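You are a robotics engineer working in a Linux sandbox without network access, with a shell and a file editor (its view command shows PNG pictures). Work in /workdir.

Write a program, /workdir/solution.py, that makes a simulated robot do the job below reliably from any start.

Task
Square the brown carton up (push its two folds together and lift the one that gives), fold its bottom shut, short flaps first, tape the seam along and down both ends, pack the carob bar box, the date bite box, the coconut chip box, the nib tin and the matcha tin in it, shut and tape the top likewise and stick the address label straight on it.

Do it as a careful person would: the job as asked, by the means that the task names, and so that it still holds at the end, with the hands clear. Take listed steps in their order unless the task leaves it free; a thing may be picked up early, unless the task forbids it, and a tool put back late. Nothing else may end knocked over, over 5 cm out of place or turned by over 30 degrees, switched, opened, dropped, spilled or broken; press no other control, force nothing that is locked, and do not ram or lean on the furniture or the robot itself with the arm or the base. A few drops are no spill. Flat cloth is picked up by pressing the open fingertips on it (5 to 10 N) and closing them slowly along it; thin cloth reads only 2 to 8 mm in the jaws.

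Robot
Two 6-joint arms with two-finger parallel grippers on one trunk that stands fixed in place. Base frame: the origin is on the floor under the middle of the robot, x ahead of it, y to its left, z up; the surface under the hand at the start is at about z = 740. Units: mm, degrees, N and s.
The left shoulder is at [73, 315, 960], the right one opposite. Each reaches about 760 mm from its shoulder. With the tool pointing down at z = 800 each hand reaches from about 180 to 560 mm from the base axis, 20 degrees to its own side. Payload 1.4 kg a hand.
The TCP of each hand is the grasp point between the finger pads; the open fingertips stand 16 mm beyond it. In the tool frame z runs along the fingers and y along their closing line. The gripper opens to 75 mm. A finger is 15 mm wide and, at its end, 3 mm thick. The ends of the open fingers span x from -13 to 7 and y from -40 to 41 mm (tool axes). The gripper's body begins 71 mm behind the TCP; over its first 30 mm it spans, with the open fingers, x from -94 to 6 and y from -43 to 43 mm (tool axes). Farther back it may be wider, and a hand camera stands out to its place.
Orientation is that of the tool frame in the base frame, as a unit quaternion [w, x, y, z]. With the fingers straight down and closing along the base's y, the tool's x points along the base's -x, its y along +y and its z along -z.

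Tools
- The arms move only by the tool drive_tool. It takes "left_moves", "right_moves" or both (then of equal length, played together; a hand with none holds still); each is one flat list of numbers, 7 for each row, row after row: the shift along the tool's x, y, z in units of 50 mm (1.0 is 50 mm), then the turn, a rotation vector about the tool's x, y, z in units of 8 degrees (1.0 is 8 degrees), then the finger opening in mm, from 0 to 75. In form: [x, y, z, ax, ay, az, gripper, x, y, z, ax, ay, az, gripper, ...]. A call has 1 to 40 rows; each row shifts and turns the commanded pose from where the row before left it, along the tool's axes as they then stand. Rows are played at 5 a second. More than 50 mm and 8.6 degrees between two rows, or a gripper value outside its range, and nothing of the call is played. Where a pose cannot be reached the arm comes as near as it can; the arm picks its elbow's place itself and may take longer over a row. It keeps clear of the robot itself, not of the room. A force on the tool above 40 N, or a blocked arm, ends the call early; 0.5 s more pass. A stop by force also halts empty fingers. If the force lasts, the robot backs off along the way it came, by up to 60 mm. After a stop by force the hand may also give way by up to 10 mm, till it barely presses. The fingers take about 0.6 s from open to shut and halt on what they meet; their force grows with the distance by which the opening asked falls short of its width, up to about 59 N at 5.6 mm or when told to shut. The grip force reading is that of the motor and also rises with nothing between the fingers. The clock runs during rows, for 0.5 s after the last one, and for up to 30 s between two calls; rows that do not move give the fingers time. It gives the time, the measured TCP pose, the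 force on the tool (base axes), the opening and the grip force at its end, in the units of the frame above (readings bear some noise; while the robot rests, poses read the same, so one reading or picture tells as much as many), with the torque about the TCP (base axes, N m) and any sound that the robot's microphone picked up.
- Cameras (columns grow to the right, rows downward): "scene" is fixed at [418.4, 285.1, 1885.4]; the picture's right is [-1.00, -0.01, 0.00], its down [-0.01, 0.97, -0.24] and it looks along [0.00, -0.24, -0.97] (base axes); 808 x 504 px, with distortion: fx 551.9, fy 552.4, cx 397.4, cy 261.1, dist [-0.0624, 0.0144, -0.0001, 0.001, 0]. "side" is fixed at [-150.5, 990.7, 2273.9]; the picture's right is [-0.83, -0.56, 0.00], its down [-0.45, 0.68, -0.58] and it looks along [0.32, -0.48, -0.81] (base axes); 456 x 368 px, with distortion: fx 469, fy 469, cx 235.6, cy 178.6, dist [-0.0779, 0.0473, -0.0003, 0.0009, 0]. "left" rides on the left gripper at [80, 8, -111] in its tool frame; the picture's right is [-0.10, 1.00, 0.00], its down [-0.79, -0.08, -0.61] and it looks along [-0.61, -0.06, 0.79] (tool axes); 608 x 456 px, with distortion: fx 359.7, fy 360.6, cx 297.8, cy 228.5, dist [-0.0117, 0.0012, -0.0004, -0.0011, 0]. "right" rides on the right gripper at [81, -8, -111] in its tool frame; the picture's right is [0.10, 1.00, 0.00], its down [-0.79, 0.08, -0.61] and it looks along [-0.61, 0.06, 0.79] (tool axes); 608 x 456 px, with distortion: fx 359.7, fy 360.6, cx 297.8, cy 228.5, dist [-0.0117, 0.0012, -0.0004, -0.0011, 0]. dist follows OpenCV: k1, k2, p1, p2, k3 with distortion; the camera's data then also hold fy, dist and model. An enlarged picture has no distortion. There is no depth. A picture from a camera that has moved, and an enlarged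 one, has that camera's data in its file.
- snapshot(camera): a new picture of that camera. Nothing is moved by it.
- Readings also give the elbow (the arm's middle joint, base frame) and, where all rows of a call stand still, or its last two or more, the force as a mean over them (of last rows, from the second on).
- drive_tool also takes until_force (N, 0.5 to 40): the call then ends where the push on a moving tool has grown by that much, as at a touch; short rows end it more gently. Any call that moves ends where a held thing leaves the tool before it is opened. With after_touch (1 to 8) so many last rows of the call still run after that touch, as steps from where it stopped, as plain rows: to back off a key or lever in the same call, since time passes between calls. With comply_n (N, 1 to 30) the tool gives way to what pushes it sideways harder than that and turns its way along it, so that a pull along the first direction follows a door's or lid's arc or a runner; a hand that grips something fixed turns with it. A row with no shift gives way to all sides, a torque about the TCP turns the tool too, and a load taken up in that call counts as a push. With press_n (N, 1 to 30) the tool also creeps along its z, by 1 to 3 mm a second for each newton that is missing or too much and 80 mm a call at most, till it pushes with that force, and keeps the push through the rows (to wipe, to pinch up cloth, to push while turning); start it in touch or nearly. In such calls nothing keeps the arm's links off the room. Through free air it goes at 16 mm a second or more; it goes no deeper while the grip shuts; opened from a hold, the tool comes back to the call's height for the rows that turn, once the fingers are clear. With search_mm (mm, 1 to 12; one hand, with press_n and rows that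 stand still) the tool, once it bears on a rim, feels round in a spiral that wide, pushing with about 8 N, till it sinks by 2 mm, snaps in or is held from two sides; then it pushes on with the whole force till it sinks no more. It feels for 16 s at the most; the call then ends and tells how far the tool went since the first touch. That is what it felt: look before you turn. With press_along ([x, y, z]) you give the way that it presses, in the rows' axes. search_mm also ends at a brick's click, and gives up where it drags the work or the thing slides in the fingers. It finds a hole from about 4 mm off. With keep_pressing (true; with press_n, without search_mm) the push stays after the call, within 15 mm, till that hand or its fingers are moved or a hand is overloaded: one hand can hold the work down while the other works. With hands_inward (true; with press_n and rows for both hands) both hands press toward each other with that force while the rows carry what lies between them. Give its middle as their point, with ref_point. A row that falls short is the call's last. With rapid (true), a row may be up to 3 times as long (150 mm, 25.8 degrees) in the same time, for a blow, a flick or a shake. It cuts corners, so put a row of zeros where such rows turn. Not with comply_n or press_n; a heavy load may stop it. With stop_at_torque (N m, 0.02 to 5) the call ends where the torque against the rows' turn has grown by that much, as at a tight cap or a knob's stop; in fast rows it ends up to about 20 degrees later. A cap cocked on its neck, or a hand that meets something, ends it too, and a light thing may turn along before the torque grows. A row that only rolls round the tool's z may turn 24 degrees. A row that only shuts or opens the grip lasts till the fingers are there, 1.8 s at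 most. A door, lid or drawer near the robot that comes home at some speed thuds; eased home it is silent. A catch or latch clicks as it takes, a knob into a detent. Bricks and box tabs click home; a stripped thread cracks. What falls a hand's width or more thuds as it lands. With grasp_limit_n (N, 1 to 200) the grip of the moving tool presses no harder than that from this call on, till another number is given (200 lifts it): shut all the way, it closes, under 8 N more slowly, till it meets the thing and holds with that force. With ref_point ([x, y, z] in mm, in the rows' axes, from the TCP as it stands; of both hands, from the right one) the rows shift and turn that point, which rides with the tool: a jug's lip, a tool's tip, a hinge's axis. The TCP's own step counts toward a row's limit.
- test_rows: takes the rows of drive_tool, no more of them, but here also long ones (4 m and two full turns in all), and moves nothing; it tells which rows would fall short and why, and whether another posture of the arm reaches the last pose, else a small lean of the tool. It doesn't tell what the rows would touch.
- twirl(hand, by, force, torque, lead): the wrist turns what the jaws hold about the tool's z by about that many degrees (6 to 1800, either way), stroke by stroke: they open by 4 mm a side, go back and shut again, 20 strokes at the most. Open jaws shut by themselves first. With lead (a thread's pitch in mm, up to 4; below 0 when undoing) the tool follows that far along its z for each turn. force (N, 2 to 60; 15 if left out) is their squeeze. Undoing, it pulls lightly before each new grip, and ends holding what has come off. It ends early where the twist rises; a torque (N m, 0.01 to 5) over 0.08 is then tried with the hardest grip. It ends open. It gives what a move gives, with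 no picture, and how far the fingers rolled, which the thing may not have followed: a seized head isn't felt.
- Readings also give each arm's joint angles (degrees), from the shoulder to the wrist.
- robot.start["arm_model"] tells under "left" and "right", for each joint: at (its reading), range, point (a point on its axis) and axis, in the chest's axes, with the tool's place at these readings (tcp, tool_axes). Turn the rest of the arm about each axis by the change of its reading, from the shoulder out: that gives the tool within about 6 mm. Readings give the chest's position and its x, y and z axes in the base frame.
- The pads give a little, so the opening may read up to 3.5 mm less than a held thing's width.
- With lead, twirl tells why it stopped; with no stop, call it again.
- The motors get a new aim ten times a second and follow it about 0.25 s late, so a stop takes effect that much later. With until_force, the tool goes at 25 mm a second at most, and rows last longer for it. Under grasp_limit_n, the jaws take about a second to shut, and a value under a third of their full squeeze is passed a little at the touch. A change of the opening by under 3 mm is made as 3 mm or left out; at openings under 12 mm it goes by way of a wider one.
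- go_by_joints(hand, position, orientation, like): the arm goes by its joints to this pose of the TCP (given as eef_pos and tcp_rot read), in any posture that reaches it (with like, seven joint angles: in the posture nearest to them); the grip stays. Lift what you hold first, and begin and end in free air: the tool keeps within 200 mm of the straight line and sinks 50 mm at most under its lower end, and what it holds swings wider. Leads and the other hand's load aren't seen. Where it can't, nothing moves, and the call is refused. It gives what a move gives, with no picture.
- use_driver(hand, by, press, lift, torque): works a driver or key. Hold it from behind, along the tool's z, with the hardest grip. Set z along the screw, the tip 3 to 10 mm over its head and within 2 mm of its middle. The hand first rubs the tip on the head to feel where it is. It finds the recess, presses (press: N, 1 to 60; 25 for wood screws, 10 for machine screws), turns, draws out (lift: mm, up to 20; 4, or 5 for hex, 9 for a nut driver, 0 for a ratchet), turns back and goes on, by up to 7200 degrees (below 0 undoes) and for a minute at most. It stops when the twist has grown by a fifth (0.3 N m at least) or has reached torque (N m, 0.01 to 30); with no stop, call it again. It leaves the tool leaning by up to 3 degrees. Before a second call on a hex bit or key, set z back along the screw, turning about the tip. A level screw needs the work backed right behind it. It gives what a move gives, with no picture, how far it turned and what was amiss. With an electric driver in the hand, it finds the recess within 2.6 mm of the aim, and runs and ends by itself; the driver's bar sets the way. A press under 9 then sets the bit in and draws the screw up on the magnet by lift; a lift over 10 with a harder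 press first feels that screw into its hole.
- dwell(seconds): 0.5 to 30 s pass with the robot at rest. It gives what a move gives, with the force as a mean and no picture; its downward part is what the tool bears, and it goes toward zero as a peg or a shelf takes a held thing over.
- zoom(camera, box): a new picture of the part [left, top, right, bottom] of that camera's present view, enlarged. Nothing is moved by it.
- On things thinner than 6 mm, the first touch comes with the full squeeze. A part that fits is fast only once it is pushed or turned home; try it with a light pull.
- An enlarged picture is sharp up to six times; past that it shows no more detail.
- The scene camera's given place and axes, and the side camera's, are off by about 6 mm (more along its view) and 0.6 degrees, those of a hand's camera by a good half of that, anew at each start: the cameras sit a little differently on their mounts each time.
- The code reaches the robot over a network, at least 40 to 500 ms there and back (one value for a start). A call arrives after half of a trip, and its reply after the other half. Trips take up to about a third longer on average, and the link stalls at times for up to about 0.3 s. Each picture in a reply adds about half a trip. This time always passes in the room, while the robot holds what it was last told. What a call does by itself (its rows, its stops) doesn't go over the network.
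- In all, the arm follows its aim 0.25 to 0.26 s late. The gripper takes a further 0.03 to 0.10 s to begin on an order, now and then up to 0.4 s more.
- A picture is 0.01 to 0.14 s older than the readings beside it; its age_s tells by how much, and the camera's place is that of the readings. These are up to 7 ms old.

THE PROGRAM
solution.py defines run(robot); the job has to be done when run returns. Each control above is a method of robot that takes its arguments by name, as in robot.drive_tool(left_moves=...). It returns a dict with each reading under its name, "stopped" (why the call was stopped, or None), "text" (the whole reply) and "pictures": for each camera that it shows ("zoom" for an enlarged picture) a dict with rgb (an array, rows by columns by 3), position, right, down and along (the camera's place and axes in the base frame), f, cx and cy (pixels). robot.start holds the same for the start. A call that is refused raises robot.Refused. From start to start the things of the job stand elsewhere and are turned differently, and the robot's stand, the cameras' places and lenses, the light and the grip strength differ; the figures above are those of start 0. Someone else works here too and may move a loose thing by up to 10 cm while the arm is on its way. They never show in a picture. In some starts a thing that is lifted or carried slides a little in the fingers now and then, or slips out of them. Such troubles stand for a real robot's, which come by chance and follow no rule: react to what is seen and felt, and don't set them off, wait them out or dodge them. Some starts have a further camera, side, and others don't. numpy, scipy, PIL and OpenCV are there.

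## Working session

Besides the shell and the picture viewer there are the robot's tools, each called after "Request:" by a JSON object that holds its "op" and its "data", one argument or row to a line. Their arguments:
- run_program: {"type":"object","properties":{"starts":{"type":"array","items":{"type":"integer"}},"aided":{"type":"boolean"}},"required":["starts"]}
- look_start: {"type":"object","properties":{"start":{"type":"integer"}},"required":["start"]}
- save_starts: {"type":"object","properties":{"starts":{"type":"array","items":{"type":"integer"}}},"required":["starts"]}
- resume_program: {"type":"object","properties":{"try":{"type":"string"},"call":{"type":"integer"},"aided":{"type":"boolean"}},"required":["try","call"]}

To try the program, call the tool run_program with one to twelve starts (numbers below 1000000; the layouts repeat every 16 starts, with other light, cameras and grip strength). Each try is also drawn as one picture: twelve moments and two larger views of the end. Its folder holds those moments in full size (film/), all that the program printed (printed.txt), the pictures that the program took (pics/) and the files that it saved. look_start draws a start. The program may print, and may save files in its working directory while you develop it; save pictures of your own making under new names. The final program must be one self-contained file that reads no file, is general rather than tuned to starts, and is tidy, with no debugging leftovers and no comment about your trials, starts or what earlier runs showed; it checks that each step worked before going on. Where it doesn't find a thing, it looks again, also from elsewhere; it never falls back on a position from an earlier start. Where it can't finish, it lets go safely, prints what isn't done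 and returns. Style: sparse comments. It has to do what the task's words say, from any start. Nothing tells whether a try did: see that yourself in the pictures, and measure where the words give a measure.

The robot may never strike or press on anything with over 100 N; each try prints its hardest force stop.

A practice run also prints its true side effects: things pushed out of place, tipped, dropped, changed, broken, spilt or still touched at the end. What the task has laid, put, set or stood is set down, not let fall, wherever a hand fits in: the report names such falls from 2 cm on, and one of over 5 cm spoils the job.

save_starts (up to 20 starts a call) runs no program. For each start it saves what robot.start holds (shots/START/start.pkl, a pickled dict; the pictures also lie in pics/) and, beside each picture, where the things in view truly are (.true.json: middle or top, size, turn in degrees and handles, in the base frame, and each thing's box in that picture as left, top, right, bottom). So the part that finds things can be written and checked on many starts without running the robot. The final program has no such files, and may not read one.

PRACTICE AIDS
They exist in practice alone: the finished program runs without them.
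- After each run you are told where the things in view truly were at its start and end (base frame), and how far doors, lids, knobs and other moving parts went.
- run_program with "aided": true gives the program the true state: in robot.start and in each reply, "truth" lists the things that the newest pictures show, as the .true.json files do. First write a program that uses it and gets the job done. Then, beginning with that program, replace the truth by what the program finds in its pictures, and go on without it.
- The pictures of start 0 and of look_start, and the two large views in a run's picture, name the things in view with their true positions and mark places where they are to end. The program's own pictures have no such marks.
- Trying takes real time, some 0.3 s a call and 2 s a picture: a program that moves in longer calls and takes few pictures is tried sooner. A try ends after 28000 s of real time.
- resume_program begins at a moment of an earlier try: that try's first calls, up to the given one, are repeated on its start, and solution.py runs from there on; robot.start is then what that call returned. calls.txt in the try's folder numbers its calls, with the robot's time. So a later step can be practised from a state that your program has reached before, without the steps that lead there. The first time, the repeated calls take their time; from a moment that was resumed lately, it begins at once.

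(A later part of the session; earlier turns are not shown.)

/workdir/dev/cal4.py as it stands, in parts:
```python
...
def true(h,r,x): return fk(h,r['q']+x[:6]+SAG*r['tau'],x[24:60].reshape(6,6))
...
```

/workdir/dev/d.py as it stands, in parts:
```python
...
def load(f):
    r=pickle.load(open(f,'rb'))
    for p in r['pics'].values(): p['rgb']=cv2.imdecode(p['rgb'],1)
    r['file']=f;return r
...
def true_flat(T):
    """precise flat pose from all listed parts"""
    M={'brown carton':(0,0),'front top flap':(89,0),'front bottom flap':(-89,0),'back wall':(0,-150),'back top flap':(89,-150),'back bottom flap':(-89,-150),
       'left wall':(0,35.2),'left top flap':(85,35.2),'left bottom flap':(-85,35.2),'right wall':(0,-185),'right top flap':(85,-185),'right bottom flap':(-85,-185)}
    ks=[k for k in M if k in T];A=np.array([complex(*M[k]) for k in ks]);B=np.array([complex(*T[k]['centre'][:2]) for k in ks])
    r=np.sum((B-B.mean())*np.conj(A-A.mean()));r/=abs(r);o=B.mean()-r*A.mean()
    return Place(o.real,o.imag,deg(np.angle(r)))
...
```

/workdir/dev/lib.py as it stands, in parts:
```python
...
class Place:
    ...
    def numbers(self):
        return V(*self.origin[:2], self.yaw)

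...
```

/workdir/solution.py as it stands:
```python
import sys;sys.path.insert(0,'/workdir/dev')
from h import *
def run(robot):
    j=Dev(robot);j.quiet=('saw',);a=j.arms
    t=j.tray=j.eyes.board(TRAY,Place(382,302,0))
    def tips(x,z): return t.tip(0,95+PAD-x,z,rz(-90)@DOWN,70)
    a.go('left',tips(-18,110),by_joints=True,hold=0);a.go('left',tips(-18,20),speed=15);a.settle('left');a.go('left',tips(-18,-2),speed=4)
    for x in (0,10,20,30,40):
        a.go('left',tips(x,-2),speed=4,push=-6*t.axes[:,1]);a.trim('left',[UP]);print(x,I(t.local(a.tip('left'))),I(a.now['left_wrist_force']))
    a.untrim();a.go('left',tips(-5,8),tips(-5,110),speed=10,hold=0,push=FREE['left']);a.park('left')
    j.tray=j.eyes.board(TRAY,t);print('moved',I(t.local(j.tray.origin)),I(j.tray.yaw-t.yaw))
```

```bash
cd /workdir && cat src/c1_view.py; sed -n 296,337p src/d_steps.py; ls dev | head -100; cat batch.sh
```

```text
class View:
    """A picture with its camera."""

    def __init__(self, picture):
        self.rgb = picture["rgb"]
        self.size = V(*self.rgb.shape[1::-1])
        self.position, self.axes = V(*picture["position"]), V(picture["right"], picture["down"], picture["along"]).T
        self.given = self.position, self.axes
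        self.focal, self.centre = V(picture["f"], picture.get("fy") or picture["f"]), V(picture["cx"], picture["cy"])
        self.dist = np.zeros(5) if picture.get("dist") is None else V(*picture["dist"])
        r, g, b = np.log(self.rgb.astype(np.float32) + 6).transpose(2, 0, 1)
        self.colour = np.dstack([(r + g + b) / 3, r - b, 2 * g - r - b])  # brightness, warmth, greenness
        warmth, greenness = cv2.blur(self.colour[..., 1:], (3, 3)).transpose(2, 0, 1)
        brown = (warmth > 0.3) & (np.abs(greenness) < 0.35)
        self.wood = np.median(warmth[brown]) if brown.any() else 0.6
        self.brown = (warmth > 0.5 * self.wood) & (np.abs(greenness - 0.1) < 0.4)
        grey = cv2.morphologyEx((warmth < 0.5 * self.wood).astype(np.uint8), cv2.MORPH_OPEN, np.ones((13, 13)))
        self.clear = 1 - cv2.dilate(grey, np.ones((9, 9))).astype(np.float32)  # away from grey things
        self.near_brown = cv2.dilate(self.brown.astype(np.float32), np.ones((7, 7)))
        self.open = np.ones_like(self.clear)  # not behind the robot

    def project(self, points):
        d = (np.asarray(points, float) - self.position) @ self.axes
        x, y = np.moveaxis(d[..., :2] / np.maximum(d[..., 2:], 1), -1, 0)
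        k1, k2, p1, p2, k3 = self.dist
        r = np.minimum(x * x + y * y, 2)
        g = 1 + r * (k1 + r * (k2 + r * k3))
        return self.centre + self.focal * np.stack([x * g + 2 * p1 * x * y + p2 * (r + 2 * x * x),
                                                    y * g + 2 * p2 * x * y + p1 * (r + 2 * y * y)], -1)

    def rays(self, pixels):
        n = (np.asarray(pixels, float) - self.centre) / self.focal
        n = cv2.undistortPoints(n.reshape(-1, 1, 2), np.eye(3), self.dist).reshape(n.shape)
        return n @ self.axes[:, :2].T + self.axes[:, 2]

    def on_plane(self, pixels, z):
        d = self.rays(pixels)
        return self.position + d * ((z - self.position[2]) / np.minimum(d[..., 2:], -1e-3))

    def scale(self, point):
        """Pixels to a millimetre."""
        return self.focal[0] / np.maximum((point - self.position) @ self.axes[:, 2], 1)

    def inside(self, pixels, border=0):
        return np.all((pixels >= border) & (pixels <= self.size - 1 - border), -1)

    def sample(self, image, pixels):
        flat = pixels.reshape(len(pixels), -1, 2).astype(np.float32)
        values = cv2.remap(image, flat, None, cv2.INTER_LINEAR, borderMode=cv2.BORDER_REPLICATE)
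        return values.reshape(pixels.shape[:-1] + image.shape[2:])

    def cover(self, chain, opening, own=False):
        """Marks what an arm hides; of its own arm a hand's camera sees only the gripper."""
        *points, p, R = chain
        w = opening / 2
        solids = [[(x, s * y, z) for xs, ys, z in (((-9, 8), (w - 1, w + 5), 18), ((-94, 8), (w - 3, w + 30), -68)) for x in xs for y in ys]
                  for s in (1, -1)] + [[(x, y, z) for x in (-94, 10) for y in (-48, 48) for z in (-68, -95)]]
        for solid in solids:
            corners = p + V(*solid) @ R.T
            if own or self.scale(corners).max() < 5:
                outline = np.clip(self.project(corners), -3000, 3000).astype(np.int32)
                cv2.fillConvexPoly(self.open, cv2.convexHull(outline), 0)
        for centre, radius in [] if own else spheres(chain):
            if self.scale(centre) < 5:
                u, v = np.clip(self.project(centre), -3000, 3000)
                cv2.circle(self.open, (int(u), int(v)), int(radius * self.scale(centre)), 0, -1)
        self.clear *= self.open

    def hue(self, angle, least=0.15):
        """How strongly each pixel has the colour that lies at this angle from warm towards green."""
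        along, across = (self.colour[..., 1:] @ rz(angle)[:2, :2].astype(np.float32)).transpose(2, 0, 1)
        return np.clip((along - np.abs(across) - least) / 0.35, 0, 1)

    def plan(self, image, centre, half, step):
        """The image as it lies on the level plane through centre; rows run along y, columns along x."""
        ticks = np.arange(-(half // step), half // step + 1) * step
        pixels = self.project(centre + np.stack([*np.meshgrid(ticks, ticks), np.zeros((len(ticks),) * 2)], -1))
        blur = max(1, round(step * self.scale(centre)))
        return self.sample(cv2.blur(image, (blur | 1, blur | 1)), pixels), self.sample(self.open, pixels) * self.inside(pixels)


def spheres(chain):
    a, b, c, w, p, R = chain
    stations = (a, b, c, w, p + R @ V(-44, 0, -105))
    return [(point, 48) for line in zip(stations, stations[1:]) for point in np.linspace(*line, 8)] + [
        (p + R @ V(x, 0, -115), 22) for x in (20, 50, 80)]


def block(xs, ys, zs):
    return V(*[(x, y, z) for x in xs for y in ys for z in zs])


def drum(x, y, radius, zs):
    return V(*[(x + radius * np.cos(a), y + radius * np.sin(a), z) for a in rad(np.arange(0, 360, 15)) for z in zs])


class Pattern:
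    """Convex solids that stand out in an image, less their holes, which do not; both within the outline count."""

    def __init__(self, solids, holes=(), border=6):
        self.solids, self.holes, self.border = solids, holes, border
        corners = np.vstack(solids)
        self.height, self.radius = corners[:, 2].max(), np.hypot(*corners[:, :2].T).max() + border

    def stencil(self, view, place, step):
        centre, outlines = place.at(0, 0, self.height), []
        for solid in (*self.solids, *self.holes):
            ray = place.origin + solid @ place.axes.T - view.position
            outlines.append((view.position + ray * (centre[2] - view.position[2]) / ray[:, 2:] - centre)[:, :2] / step)
        n = int(min(max(np.abs(o).max() for o in outlines) + self.border / step + 2, 2 * self.radius / step))
        inner = np.zeros((2 * n + 1,) * 2, np.uint8)
        for i, outline in enumerate(outlines):
            hull = cv2.convexHull(np.round((outline + n) * 8).astype(np.int32))
            cv2.fillConvexPoly(inner, hull, 1 if i < len(self.solids) else 2, shift=3)
        near = cv2.distanceTransform((inner == 0).astype(np.uint8), cv2.DIST_L2, 3) <= self.border / step
        return (inner == 1).astype(np.float32), (near & (inner != 1)).astype(np.float32)

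    def search(self, view, image, guess, radius, turns, step):
        """Best place within radius of the guess, and its contrast from 0 to 1."""
        values, known = view.plan(image, guess.at(0, 0, self.height), radius + 1.3 * self.radius, step)
        known = known.astype(np.float32)
        n, k, best = len(known) // 2, int(radius // step), (-9, guess)
        window = (slice(n - k, n + k + 1),) * 2
        for turn in turns:
            means = []
            for zone, unseen in zip(self.stencil(view, guess.moved(yaw=turn), step), (0.45, 0.4)):
                total, seen = (cv2.filter2D(a, -1, zone / zone.sum(), borderType=cv2.BORDER_CONSTANT)[window]
                               for a in (values * known, known))
                means.append((total + 0.3 * unseen * (1 - seen)) / (seen + 0.3 * (1 - seen)))
            score = means[0] - means[1]
            row, column = np.unravel_index(np.argmax(score), score.shape)
            if score[row, column] > best[0]:
                best = score[row, column], Place(*guess.origin[:2] + step * V(column - k, row - k), guess.yaw + turn)
        return best[::-1]

    def find(self, view, image, guess, radius, degrees):
        for radius, degrees, step, pitch in ((radius, degrees, 2 if radius < 200 else 3, 200 / self.radius),
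                                             (12, min(degrees, 7), 1, 70 / self.radius)):
            guess, score = self.search(view, image, guess, radius, grid((degrees, pitch))[:, 0], step)
        return guess, score


def pieces(lines, length=25):
    """Cuts lines (start, end, width) into short pieces. A width above zero means a dark line, else an edge."""
    ends, widths = [], []
    for a, b, width in lines:
        points = np.linspace(a, b, max(1, round(np.linalg.norm(np.subtract(b, a)) / length)) + 1)
        ends += zip(points, points[1:])
        widths += [width] * (len(points) - 1)
    return np.array(ends), V(*widths)


class Match:
    """How strongly a picture shows each piece of a model, at each distance across it. Model maps numbers to pieces.

    Without a list of the pieces that are shown, the model lies flat, and grey things are taken to hide it.
    """

    def __init__(self, view, model, widths, numbers, reach, shown=None):
        ends = model(numbers)
        uv = view.project(ends)
        along = uv[:, 1] - uv[:, 0]
        length = np.linalg.norm(along, axis=1)
        self.normal = along[:, ::-1] * V(1, -1) / np.maximum(length, 1e-6)[:, None]
        self.middle, self.reach = uv.mean(1), reach
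        self.slope = np.stack([np.sum((view.project(model(numbers + d)).mean(1) - self.middle) * self.normal, 1) / 0.1
                               for d in 0.1 * np.eye(len(numbers))], 1)
        self.offsets = np.arange(-reach, reach + 1)
        grid = (uv[:, 0, None, None] + np.linspace(0.06, 0.94, 20)[:, None] * along[:, None, None]
                + self.offsets[:, None, None] * self.normal[:, None, None])
        profile = view.sample(view.colour, grid).mean(2)
        sharp, soft = (ndimage.gaussian_filter1d(profile, sigma, axis=1, order=1) for sigma in (0.8, 2.5))
        strength = np.maximum(np.linalg.norm(sharp * V(1, 2, 2), axis=2) - np.linalg.norm(soft * V(1, 2, 2), axis=2), 0)
        strength /= strength + 0.008
        for i in np.flatnonzero(widths):
            sigma = np.clip(0.45 * widths[i] * view.scale(ends[i, 0]), 1, 6)
            dark = np.maximum(ndimage.gaussian_filter1d(profile[i, :, 0], sigma, order=2, truncate=5) * sigma ** 2, 0)
            strength[i] = (dark / (dark + 0.015) if widths[i] < 5 else 3 * dark ** 2 / (dark ** 2 + 0.15 ** 2))
        mask, shown = (view.clear, True) if shown is None else (view.open, shown)
        self.seen = (view.sample(mask, grid) * view.inside(grid)).min(2) * ((length > 6) & shown)[:, None]
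        self.strength = strength * self.seen * view.sample(view.near_brown, grid).mean(2)

    def at(self, changes, table):
        index = np.clip(np.round(changes @ self.slope.T).astype(int) + self.reach, 0, 2 * self.reach)
        return table[np.arange(len(table)), index]

    def best(self, changes, blur):
        table = ndimage.gaussian_filter1d(ndimage.maximum_filter1d(self.strength, 2 * int(blur) + 1, axis=1), blur, axis=1)
        return changes[np.argmax(self.at(changes, table).sum(-1))]

    def targets(self, change, sigma):
        """For each piece the distance of the nearest edge, and the trust in it."""
        weight = self.strength ** 3 * np.exp(-0.5 * ((self.offsets - (self.slope @ change)[:, None]) / sigma) ** 2)
        total = weight.sum(1)
        return weight @ self.offsets / (total + 1e-9), total / (total + 0.25)

    def refine(self, spread, lead, sigmas):
        """Change of the numbers that fits best; spread is their uncertainty, lead what they have moved already."""
        change = np.zeros(len(spread))
        for sigma in sigmas:
            target, trust = self.targets(change, sigma)
            J = self.slope * trust[:, None] / 4
            change = np.linalg.solve(J.T @ self.slope + np.diag(spread ** -2.0), J.T @ target - lead / spread ** 2)
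        return change

    def score(self):
        near = slice(self.reach - 2, self.reach + 3)
        seen = self.seen[:, self.reach]
        return np.minimum(self.strength[:, near].max(1), 1) @ seen / max(seen.sum(), 12)


def grid(*axes):
    """All changes within the given (limit, step) pairs."""
    steps = [np.arange(-(limit // step), limit // step + 1) * step for limit, step in axes]
    return np.stack(np.meshgrid(*steps), -1).reshape(-1, len(axes))


def flat_lines():
    def height(y):
        return np.interp(y, [-40, 110], [12.6, 7.2])

    lines = [((-47, 110), (47, 110), 0), ((-51, -260), (51, -260), 0), ((-47, -40), (47, -40), 3)]
    for s in (1, -1):
        lines += [((47 * s, 107), (122 * s, 107), 0), ((51 * s, -257), (126 * s, -257), 0), ((51 * s, -40), (122 * s, -40), 6),
                  ((122 * s, -37), (122 * s, 107), 0), ((126 * s, -257), (126 * s, -43), 0),
                  ((47 * s, -37), (47 * s, 107), 3), ((50.7 * s, -257), (50.7 * s, -43), 3)]
    return pieces([(V(*a, height(a[1])), V(*b, height(b[1])), width) for a, b, width in lines])


FLAT_ENDS, FLAT_WIDTHS = flat_lines()
    def shut_on(self, hand, what, least, most, limit=200):
        self.arms.fingers(hand, 0, hold=3 if limit == 200 else 5, grasp_limit_n=limit)
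        self.note(what, self.arms.width(hand))
        if not least < self.arms.width(hand) < most:
            raise Trouble(f"the {hand} hand missed the {what}")

    def swing_up(self, goal):
        """Lifts the lying carton by its upper bottom flap and stands it bottom up."""
        arms, tube = self.arms, self.box

        def hand(pitch):
            return ry(-pitch) @ DOWN @ rz(-90)

        def holding(x, z):
            return goal.tip(*V(x, 0, z) - 35 * hand(20)[:, 2], hand(20))

        A = hand(45)
        inward, across = A[:, 2], unit(V(1, 0, 1))
        edge = V(-125.5, 0, 155) + 40 * inward + 20 * across
        arms.go("right", tube.tip(*edge - 90 * inward + 40 * UP, A, 75), by_joints=True, hold=0)
        arms.go("right", tube.tip(*edge - 60 * inward, A), tube.tip(*edge, A), speed=15)
        arms.go("right", tube.tip(*edge + 72 * across, A), speed=12, hold=0)
        self.shut_on("right", "flap", 1.2, 8)
        arms.go("right", holding(-65, 245), speed=14, spin=4)
        arms.go("right", *[holding(228 * np.sin(rad(a)) - 75, 228 * np.cos(rad(a))) for a in (10, 20, 30, 41)], speed=12)
        arms.fingers("right", 75)
        arms.shift("right", 10 * UP - 75 * arms.aim["right"][1][:, 2])
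        arms.park()

    def stand(self):
        goal = self.fold_at.moved(x=5, y=-5, yaw=-2)
        for _ in range(4):
            done = self.attempt(self.swing_up, goal)
            if not done:
                with suppress(Trouble):
                    self.box = self.eyes.tube(self.box)[0]
                    continue
            with suppress(Trouble):
                return self.see_box(goal)
            self.box = self.eyes.tube(self.box)[0]
        raise Trouble("the carton would not stand up")

__pycache__
cal.pkl
cal.py
cal2.py
cal3.py
cal4.py
core.py
d.py
d_steps_v1.txt
ed.py
g.py
h.py
lib.py
s1.py
s2.py
s3.py
s4.py
st.py
t1.py
t2.py
t3.py
t4.py
t5.py
t6.py
t7.py
t8.py
t9.py
w1.py
w2.py
w3.py
w4.py
w5.py
w6.py
x.py
#!/bin/bash
cd /workdir; python build.py <<'F'
def run(robot):
    j=Dev(robot);j.quiet='all'
    if j.do(*STEPS): j.view('scene',j.box.at(0,0,100),170,'end')
    else: j.view('scene',j.box.at(0,0,100),230,'end')
F
```

```bash
cd /workdir && ls shots/ shots/11 shots/11/pics shots/27/pics 2>/dev/null | head -80; cat dev/w6.py; cat dev/w5.py; cat dev/d.py
```

```text
shots/:
0
1
10
11
12
13
14
15
2
27
3
30
4
43
46
5
59
6
62
7
8
9

shots/11:
pics
room.pkl
start.pkl

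shots/11/pics:
000_left.json
000_left.png
000_left.true.json
000_right.json
000_right.png
000_right.true.json
000_scene.json
000_scene.png
000_scene.true.json
000_side.json
000_side.png
000_side.true.json

shots/27/pics:
000_left.json
000_left.png
000_left.true.json
000_right.json
000_right.png
000_right.true.json
000_scene.json
000_scene.png
000_scene.true.json
000_side.json
000_side.png
000_side.true.json
from d import *
ims=[]
for s,c in((11,'scene'),(11,'side'),(59,'scene'),(27,'scene')):
    p=pickle.load(open(f'/workdir/shots/{s}/start.pkl','rb'))['pictures'][c];im=cv2.resize(p['rgb'],None,fx=760/p['rgb'].shape[1],fy=760/p['rgb'].shape[1])
    v=View(p);k=760/p['rgb'].shape[1];F=Place(0,0,-44)
    for a,b in[((612,195,0),(612,-225,0)),((612,195,0),(760,195,260)),((612,-225,0),(760,-225,260)),((760,195,260),(760,-225,260))]:
        cv2.line(im,*np.round(v.project(V(F.at(*a),F.at(*b)))*k).astype(int).tolist(),(0,255,0),1,cv2.LINE_AA)
    B=block((-86,163),(-440,440),(808,858))
    for i in range(8):
        for j in range(i):
            if (B[i]!=B[j]).sum()==1: cv2.polylines(im,[np.round(v.project(np.linspace(B[i],B[j],9))*k).astype(np.int32)],False,(255,0,255),1,cv2.LINE_AA)
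    ims.append(im[:520])
sheet(ims,2,700)
from d import *
import json
def cam(f):
    c=json.load(open(f[:-4]+'.json'));c['rgb']=np.array(Image.open(f).convert('RGB'));return c
def plan(c,z=740,xr=(-250,900),yr=(-1000,350),k=.62):
    v=View(c);y,x=np.meshgrid(np.arange(yr[1],yr[0],-1/k),np.arange(xr[1],xr[0],-1/k))
    uv=v.project(np.stack([x,y,0*x+z],-1)).astype(np.float32);im=cv2.remap(c['rgb'],uv[...,0],uv[...,1],cv2.INTER_CUBIC)
    px=lambda p:(int((yr[1]-p[1])*k),int((xr[1]-p[0])*k))
    for X in range(-200,900,100):
        cv2.putText(im,str(X),(2,px((X,0))[1]+4),0,.4,(255,255,0))
        for Y in range(-900,350,100): cv2.circle(im,px((X,Y)),2,(0,255,255),-1)
    for Y in range(-900,350,100): cv2.putText(im,str(Y),(px((0,Y))[0]-15,12),0,.4,(255,255,0))
    for s,col in((1,(0,255,0)),(-1,(255,0,0))):
        for r in(480,600): cv2.circle(im,px((60,300*s)),int(r*k),col,1,cv2.LINE_AA)
    return im,px
if __name__=='__main__':
    ims=[]
    for s,n in((11,24),(14,23)):
        im,px=plan(cam(f'/workdir/runs/128_start{s}/pics/{n:03d}_scene.png'))
        for P in(FOLD_AT,TAPE_AT): cv2.polylines(im,[np.array([px(P.at(a*78,b*113,0)) for a,b in((1,1),(1,-1),(-1,-1),(-1,1))])],True,(255,255,255),1,cv2.LINE_AA)
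        ims.append(im)
    sheet(ims,2,837)
"""offline data helpers"""
import sys;sys.path.insert(0,'/workdir/dev')
from h import *
def load(f):
    r=pickle.load(open(f,'rb'))
    for p in r['pics'].values(): p['rgb']=cv2.imdecode(p['rgb'],1)
    r['file']=f;return r
def sheet(ims,cols,w,out='/workdir/pics/m.png',names=None):
    ims=[cv2.resize(i,(w,round(i.shape[0]*w/i.shape[1])),interpolation=cv2.INTER_AREA) for i in ims];h=max(i.shape[0] for i in ims)
    W=np.zeros((-(-len(ims)//cols)*h,cols*w,3),np.uint8)
    for k,i in enumerate(ims):
        W[k//cols*h:k//cols*h+i.shape[0],k%cols*w:k%cols*w+w]=i
        if names: cv2.putText(W,str(names[k]),(k%cols*w+3,k//cols*h+13),0,.45,(255,255,0),1,cv2.LINE_AA)
    Image.fromarray(W).save(out)
def true_flat(T):
    """precise flat pose from all listed parts"""
    M={'brown carton':(0,0),'front top flap':(89,0),'front bottom flap':(-89,0),'back wall':(0,-150),'back top flap':(89,-150),'back bottom flap':(-89,-150),
       'left wall':(0,35.2),'left top flap':(85,35.2),'left bottom flap':(-85,35.2),'right wall':(0,-185),'right top flap':(85,-185),'right bottom flap':(-85,-185)}
    ks=[k for k in M if k in T];A=np.array([complex(*M[k]) for k in ks]);B=np.array([complex(*T[k]['centre'][:2]) for k in ks])
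    r=np.sum((B-B.mean())*np.conj(A-A.mean()));r/=abs(r);o=B.mean()-r*A.mean()
    return Place(o.real,o.imag,deg(np.angle(r)))
def draw(img,c,segs,col=(0,255,0)):
    for a,b in segs:
        P=np.linspace(a,b,12)
        if ((P-c['position'])@c['along']).min()<20: continue
        cv2.polylines(img,[np.round(project(c,P)*8).astype(np.int32)],False,col,1,cv2.LINE_AA,3)
    return img
def ortho(c,F,z,xr,yr,k,step=20):
    y,x=np.meshgrid(np.arange(yr[1],yr[0],-1/k),np.arange(xr[1],xr[0],-1/k))
    P=np.stack([x,y,0*x+z],-1)@F.axes.T+F.origin
    uv=project(c,P).astype(np.float32);im=cv2.remap(c['rgb'],uv[...,0],uv[...,1],cv2.INTER_CUBIC)
    for v in range(yr[0],yr[1],step): u=min(im.shape[1]-1,int((yr[1]-v)*k));cv2.putText(im,str(v),(u-10,10),0,.35,(255,255,255));im[12:20,u]=255
    for v in range(xr[0],xr[1],step): u=min(im.shape[0]-1,int((xr[1]-v)*k));cv2.putText(im,str(v),(12,u+4),0,.35,(255,255,255));im[u,:10]=255
    return im
def true_view(c,r):
    """camera data shifted so that the flat carton lies at its true place"""
    F=true_flat(r['truth']);v=View(c);W=FLAT_ENDS@F.axes.T+F.origin;o=F.origin
    def model(n): return (W-o)@rz(n[2]).T*(1+n[3]/100)+o+V(n[0],n[1],0)
    n=np.zeros(4);n=n+Match(v,model,FLAT_WIDTHS,n,60).best(grid((30,1),(30,1),(1.5,.5),(0,1)),2)
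    for _ in range(2): n=n+Match(v,model,FLAT_WIDTHS,n,10).refine(V(20,20,2,2),n,(3,2,1.5,1.5))
    return n,o

def reload(f):
    r=pickle.load(open(f,'rb'));w=r['view'];rgb=cv2.imdecode(r['rgb'],1)
    v=View(dict(rgb=rgb,position=w['position'],right=w['axes'][:,0],down=w['axes'][:,1],along=w['axes'][:,2],f=w['focal'][0],fy=w['focal'][1],cx=w['centre'][0],cy=w['centre'][1],dist=w['dist']))
    v.open=np.unpackbits(r['open'])[:v.open.size].reshape(v.open.shape).astype(np.float32);v.clear*=v.open;return v,r

def overlay(v,r,found=None):
    f=found or r['found'];im=v.rgb.copy()
    so=Solid(v,lying,f[0],[f[1]]) if len(f)==2 else Solid(v,lambda s,*a:standing(r['top'],s,a),f[0],[f[1],*f[2]])
    F,E,_=so.placed(so.n)
    for e in v.project(E[unhidden(v.position,E.mean(1),F)]): cv2.line(im,*np.round(e).astype(int).tolist(),(0,255,0),1,cv2.LINE_AA)
    return im,so
```

```bash
cd /workdir/dev && python w5.py && cp ../pics/m.png ../pics/m1.png && python w6.py
```

```text
(no output)
```

View /workdir/pics/m1.png

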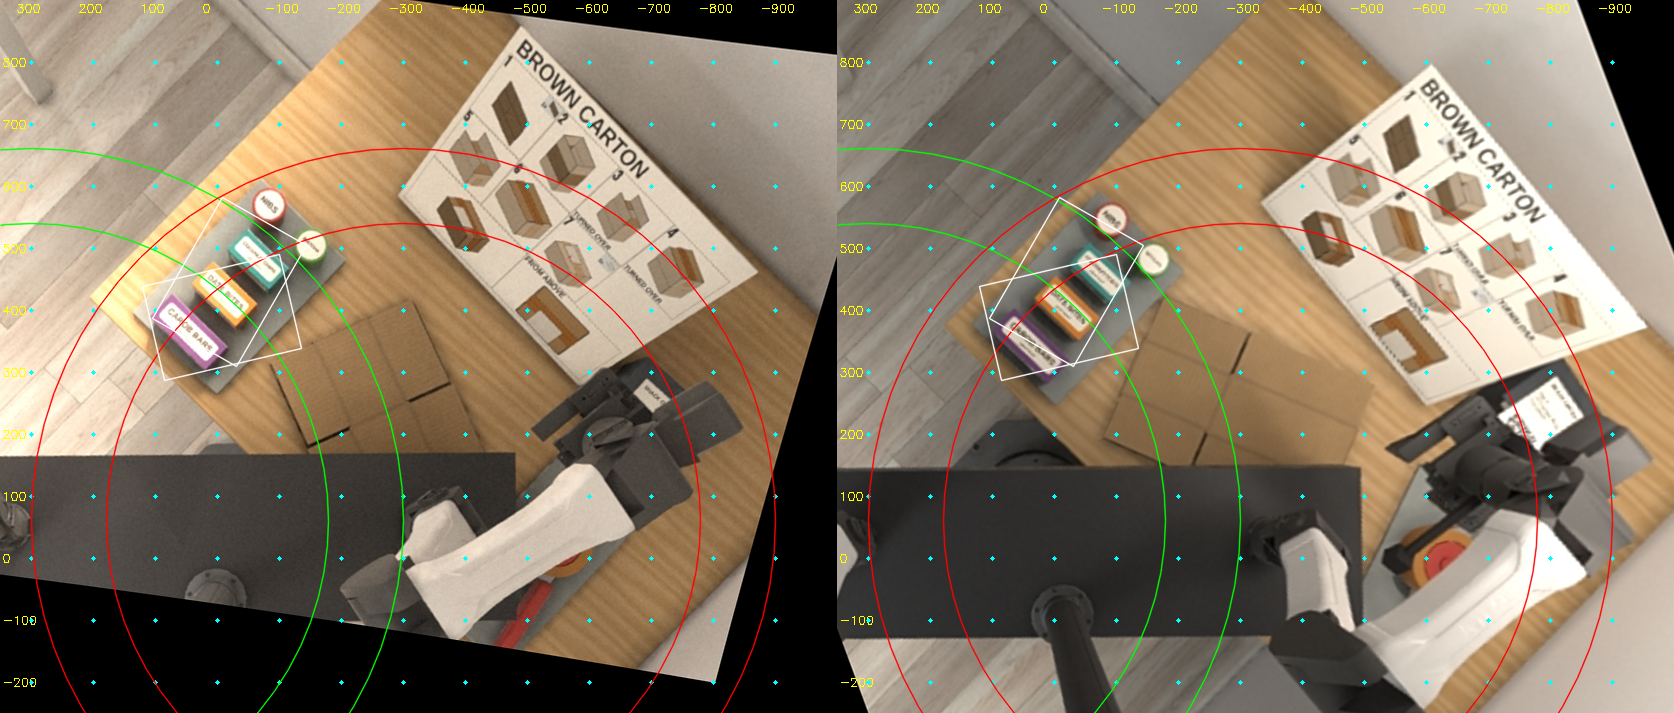

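View /workdir/pics/m.png

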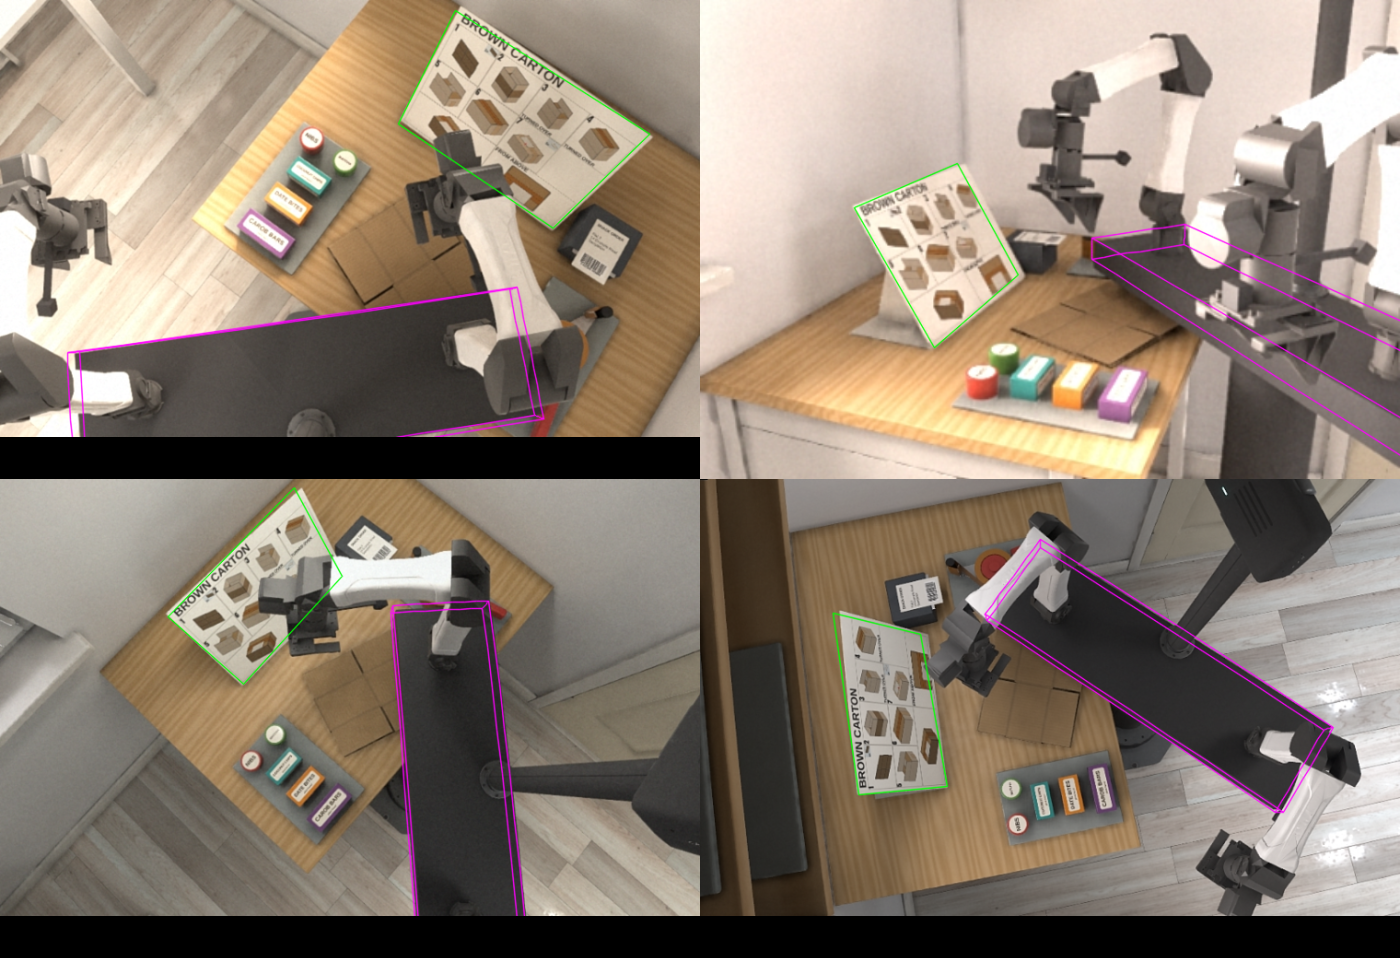

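```bash
cd /workdir/dev && cat > l1.py <<'E'
from d import *
import json
for s in range(16):
    T={}
    for c in('scene','side','left','right'):
        try: t=json.load(open(f'/workdir/shots/{s}/pics/000_{c}.true.json'))
        except FileNotFoundError: continue
        t=t if isinstance(t,list) else t.get('things',t)
        for o in t: T[o['name']]=o
    if s==0: print(list(T)); print(T['brown carton'])
    def f(k):
        ks=[n for n in T if k in n]
        if not ks: return ' '*18
        o=T[ks[0]];c=o.get('centre') or o.get('top');return '(%4.0f,%4.0f,%4.0f)  '%(c[0],c[1],o.get('turn',o.get('turn_deg',0)) or 0)
    F=true_flat(T)
    print('%2d'%s,'flat (%4.0f,%4.0f,%4.0f) '%tuple(F.numbers()),*[f(k) for k in('date','nib','tape gun','address','board')])
E
python l1.py
```

```text
['carob bar box', 'brown carton inside', 'date bite box', 'coconut chip box', 'nib tin', 'matcha tin', 'address label', 'brown carton back bottom flap', 'brown carton back wall', 'brown carton front bottom flap', 'brown carton left bottom flap', 'brown carton back top flap', 'brown carton left wall', 'brown carton front top flap', 'brown carton left top flap', 'snack board']Traceback (most recent call last):
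  File "/workdir/dev/l1.py", line 10, in <module>
    if s==0: print(list(T)); print(T['brown carton'])
                                   ~^^^^^^^^^^^^^^^^
KeyError: 'brown carton'
```

```bash
cd /workdir/dev && sed -i "s/if s==0: print(list(T)); print(T\['brown carton'\])/if s==0: print(T['snack board'])/; s/T\[o\['name'\]\]=o/T[o['name']]=o; T[o['name'].replace('brown carton ','')]=o/; s/'address','board')/'address','snack board')/" l1.py && python l1.py
```

```text
{'name': 'snack board', 'centre': [440.0, 314.0, 744.0], 'size': [190.0, 300.0, 8.0], 'yaw': -88.0, 'tilt': 0, 'foot_top_z': [740.0, 748.0], 'box': [478, 134, 611, 331]}
 0 flat ( 489,  40, -25)  ( 410, 313,   0)   ( 555, 363,   0)                      ( 726,-340,   0)   ( 440, 314,   0)  
 1 flat ( 408,  44, -21)  ( 352, 302,   0)   ( 499, 344,   0)                      ( 671,-341,   0)                     
 2 flat ( 495,  58,  -5)  ( 454, 359,   0)   ( 602, 400,   0)                      ( 763,-272,   0)                     
 3 flat ( 519,  74,   2)  ( 449, 353,   0)   ( 601, 379,   0)                      ( 762,-243,   0)                     
 4 flat ( 421, -58,  12)  ( 408, 225,   0)   ( 558, 256,   0)                      ( 706,-408,   0)                     
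 5 flat ( 338,  24,  14)  ( 298, 291,   0)   ( 443, 345,   0)                      ( 627,-322,   0)   ( 328, 293,   0)  
 6 flat ( 360,  95, -18)  ( 359, 342,   0)   ( 505, 389,   0)                      ( 659,-270,   0)   ( 389, 343,   0)  
 7 flat ( 467, -21,  20)  ( 399, 249,   0)   ( 540, 312,   0)                      ( 753,-364,   0)   ( 429, 253,   0)  
 8 flat ( 444, -37, -11)  ( 407, 261,   0)   ( 549, 318,   0)                      ( 740,-357,   0)   ( 437, 263,   0)  
 9 flat ( 396, -24,  -9)  ( 399, 267,   0)   ( 547, 308,   0)                      ( 749,-386,   0)                     
10 flat ( 339, -28,   2)  ( 312, 260,   0)   ( 456, 314,   0)                      ( 610,-352,   0)   ( 342, 262,   0)  
11 flat ( 265,-236, -66)  ( 414,  -9,   0)   ( 551, -80,   0)                      ( 206,-633,   0)                     
12 flat ( 361,-111,  24)  ( 316, 234,   0)   ( 461, 283,   0)                      ( 657,-430,   0)                     
13 flat ( 457, -45, -21)  ( 409, 227,   0)   ( 554, 280,   0)                      ( 721,-392,   0)                     
14 flat ( 274,-226, -24)  ( 408, -18,   0)   ( 544, -88,   0)                      ( 230,-723,   0)                     
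15 flat ( 383,   9,  97)  ( 405, 264,   0)   ( 555, 298,   0)                      ( 726,-378,   0)   ( 435, 262,   0)  
```

```bash
cd /workdir/dev && cat h.py | head -30; cat ../build.py; sed -n 1,200p core.py | head -120
```

```text
"""development harness: truth-backed eyes, notes, resume"""
import sys,pickle,glob
from lib import *
import lib
from PIL import Image
np.set_printoptions(precision=1,suppress=True,linewidth=200)
def I(v):
    if isinstance(v,dict): return '/'.join(I(x) for x in v.values())
    if isinstance(v,Place): return I([*v.origin[:2],v.yaw])
    if isinstance(v,str): return v
    return ','.join(str(int(round(x))) for x in np.atleast_1d(v))
Place.__repr__=lambda s:I(s)
sys.path.insert(0,'/workdir/dev')
from core import project,rays,on_plane
def true_flat(T):
    """precise flat pose from all listed parts"""
    M={'brown carton':(0,0),'front top flap':(89,0),'front bottom flap':(-89,0),'back wall':(0,-150),'back top flap':(89,-150),'back bottom flap':(-89,-150),
       'left wall':(0,35.2),'left top flap':(85,35.2),'left bottom flap':(-85,35.2),'right wall':(0,-185),'right top flap':(85,-185),'right bottom flap':(-85,-185)}
    assert sum(k in T for k in M)>1
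    ks=[k for k in M if k in T];A=np.array([complex(*M[k]) for k in ks]);B=np.array([complex(*T[k]['centre'][:2]) for k in ks])
    r=np.sum((B-B.mean())*np.conj(A-A.mean()));r/=abs(r);o=B.mean()-r*A.mean()
    return Place(o.real,o.imag,deg(np.angle(r)))
_sight=lib.sight_flat
def sight_rec(view,flat):
    r=_sight(view,flat);a=DevArms.one
    pickle.dump(dict(flat=flat,r=r,q={h:a.joints(h) for h in SIDE},rgb=cv2.imencode('.jpg',view.rgb,[1,95])[1],open=np.packbits(view.open>0),view={k:getattr(view,k) for k in('position','axes','focal','centre','dist')}),open(f'sight_{a.calls:04d}.pkl','wb'));return r
lib.sight_flat=sight_rec
class DevArms(Arms):
    calls=0;job=None
    def __init__(s,robot): DevArms.one=s;super().__init__(robot);s.truth={};s.take(robot.start)
import glob,sys,re
code=''.join(open(f).read() for f in sorted(glob.glob('/workdir/src/*.py')))
open('/workdir/dev/lib.py','w').write(code)
def strip(code):
    L=[l for l in code.split('\n') if not re.match(r'\s*(self\.note|self\.arms\.job\.(note|saw))\(',l)]
    for i,l in enumerate(L):
        if l.strip()=='except Trouble as trouble:':
            ind=len(l)-len(l.lstrip());j=i+1
            while j<len(L) and len(L[j])-len(L[j].lstrip())>ind: j+=1
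            if 'trouble' not in ' '.join(L[i+1:j]): L[i]=l.replace(' as trouble','')
    out='\n'.join(L);compile(out,'solution.py','exec');assert '.note(' not in out and 'arms.job' not in out
    return out
if len(sys.argv)>1 and sys.argv[1]=='final': open('/workdir/solution.py','w').write(strip(code))
else: open('/workdir/solution.py','w').write("import sys;sys.path.insert(0,'/workdir/dev')\nfrom h import *\n"+sys.stdin.read())
import numpy as np
import cv2
from scipy.spatial.transform import Rotation as Rot

rad, deg = np.radians, np.degrees
UP = np.array([0.0, 0.0, 1.0])
DOWN = np.diag([-1.0, 1.0, -1.0])
SIDE = {"left": 1, "right": -1}
LOW = np.array([-148, -88, 2, -88, 2, -118.0])
HIGH = np.array([173, 118, 175, 88, 178, 118.0])


def V(*a):
    return np.array(a, float)


def unit(v):
    return np.asarray(v, float) / np.linalg.norm(v)


def turn(axis, angle):
    return Rot.from_rotvec(unit(axis) * rad(angle)).as_matrix()


def rx(a):
    c, s = np.cos(rad(a)), np.sin(rad(a))
    return np.array([[1, 0, 0], [0, c, -s], [0, s, c]])


def ry(a):
    c, s = np.cos(rad(a)), np.sin(rad(a))
    return np.array([[c, 0, s], [0, 1, 0], [-s, 0, c]])


def rz(a):
    c, s = np.cos(rad(a)), np.sin(rad(a))
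    return np.array([[c, -s, 0], [s, c, 0], [0, 0, 1]])


def rotvec(R):
    return deg(Rot.from_matrix(R).as_rotvec())


def from_rotvec(v):
    return Rot.from_rotvec(rad(v)).as_matrix()


def wrap(a, period=360.0):
    return (a + period / 2) % period - period / 2


def tool(z, x):
    """Tool axes with the fingers along z and the camera's side towards x."""
    z = unit(z)
    x = unit(np.asarray(x, float) - z * (z @ x))
    return np.column_stack([x, np.cross(z, x), z])


def ik(hand, p, R):
    """Joint angles for a TCP pose and their least margin to a limit, in degrees."""
    s = SIDE[hand]
    w = p - R @ V(44, 0, 166.3) - V(60, 300 * s, 960)
    yaw = deg(np.arctan2(w[1], w[0]))
    N = rz(-yaw) @ R @ DOWN
    b = deg(np.arcsin(np.clip(-N[1, 2], -1, 1)))
    pitch = deg(np.arctan2(N[0, 2], N[2, 2]))
    c = deg(np.arctan2(N[1, 0], N[1, 1]))
    r = np.hypot(w[0], w[1]) - 20 + 74 * np.sin(rad(pitch))
    h = w[2] + 74 * np.cos(rad(pitch))
    d = np.hypot(r, h)
    dd = np.clip(d, 20, 516.2)
    bend = deg(np.arccos((dd * dd - 264 ** 2 - 252.24 ** 2) / (2 * 264 * 252.24)))
    q2 = deg(np.arctan2(r, h) - np.arccos((dd * dd + 264 ** 2 - 252.24 ** 2) / (2 * 264 * dd)))
    q3 = bend + 13.76
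    q = V(-s * yaw, q2, q3, wrap(pitch + 180 - q2 - q3), 90 + s * b, s * c)
    return q, min(np.min(q - LOW), np.min(HIGH - q), (512 - d) / 1.5)


def links(hand, q):
    """Shoulder, elbow, wrist pitch, wrist centre, TCP and tool axes for joint angles."""
    s = SIDE[hand]
    Z = rz(-s * q[0])
    a = V(60, 300 * s, 960) + Z @ V(20, 0, 0)
    b = a + Z @ ry(q[1]) @ V(0, 0, 264)
    c = b + Z @ ry(q[1] + q[2] - 90) @ V(245, 0, 60)
    P = Z @ ry(q[1] + q[2] + q[3] - 180)
    w = c + P @ V(0, 0, -74)
    R = P @ rx(s * (q[4] - 90)) @ rz(s * q[5]) @ DOWN
    return a, b, c, w, w + R @ V(44, 0, 166.3), R


def project(c, P):
    d = np.asarray(P, float) - c["position"]
    z = np.maximum(d @ c["along"], 1e-3)
    x, y = d @ c["right"] / z, d @ c["down"] / z
    if c.get("dist") is not None:
        k1, k2, p1, p2, k3 = c["dist"]
        r = np.minimum(x * x + y * y, 2.5)
        g = 1 + k1 * r + k2 * r * r + k3 * r ** 3
        x, y = x * g + 2 * p1 * x * y + p2 * (r + 2 * x * x), y * g + p1 * (r + 2 * y * y) + 2 * p2 * x * y
    return np.stack([c["cx"] + c["f"] * x, c["cy"] + c.get("fy", c["f"]) * y], -1)


def rays(c, uv):
    uv = np.asarray(uv, float)
    n = np.stack([(uv[..., 0] - c["cx"]) / c["f"], (uv[..., 1] - c["cy"]) / c.get("fy", c["f"])], -1)
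    if c.get("dist") is not None:
        n = cv2.undistortPoints(n.reshape(-1, 1, 2), np.eye(3), np.asarray(c["dist"], float)).reshape(n.shape)
    return n[..., :1] * c["right"] + n[..., 1:] * c["down"] + c["along"]


def on_plane(c, uv, z):
    d = rays(c, uv)
    return c["position"] + d * ((z - c["position"][2]) / d[..., 2:])


def jacobian(hand, q):
    """TCP velocity (m) and spin for one radian of each joint."""
    p, R = links(hand, q)[4:]
    J = np.zeros((6, 6))
```

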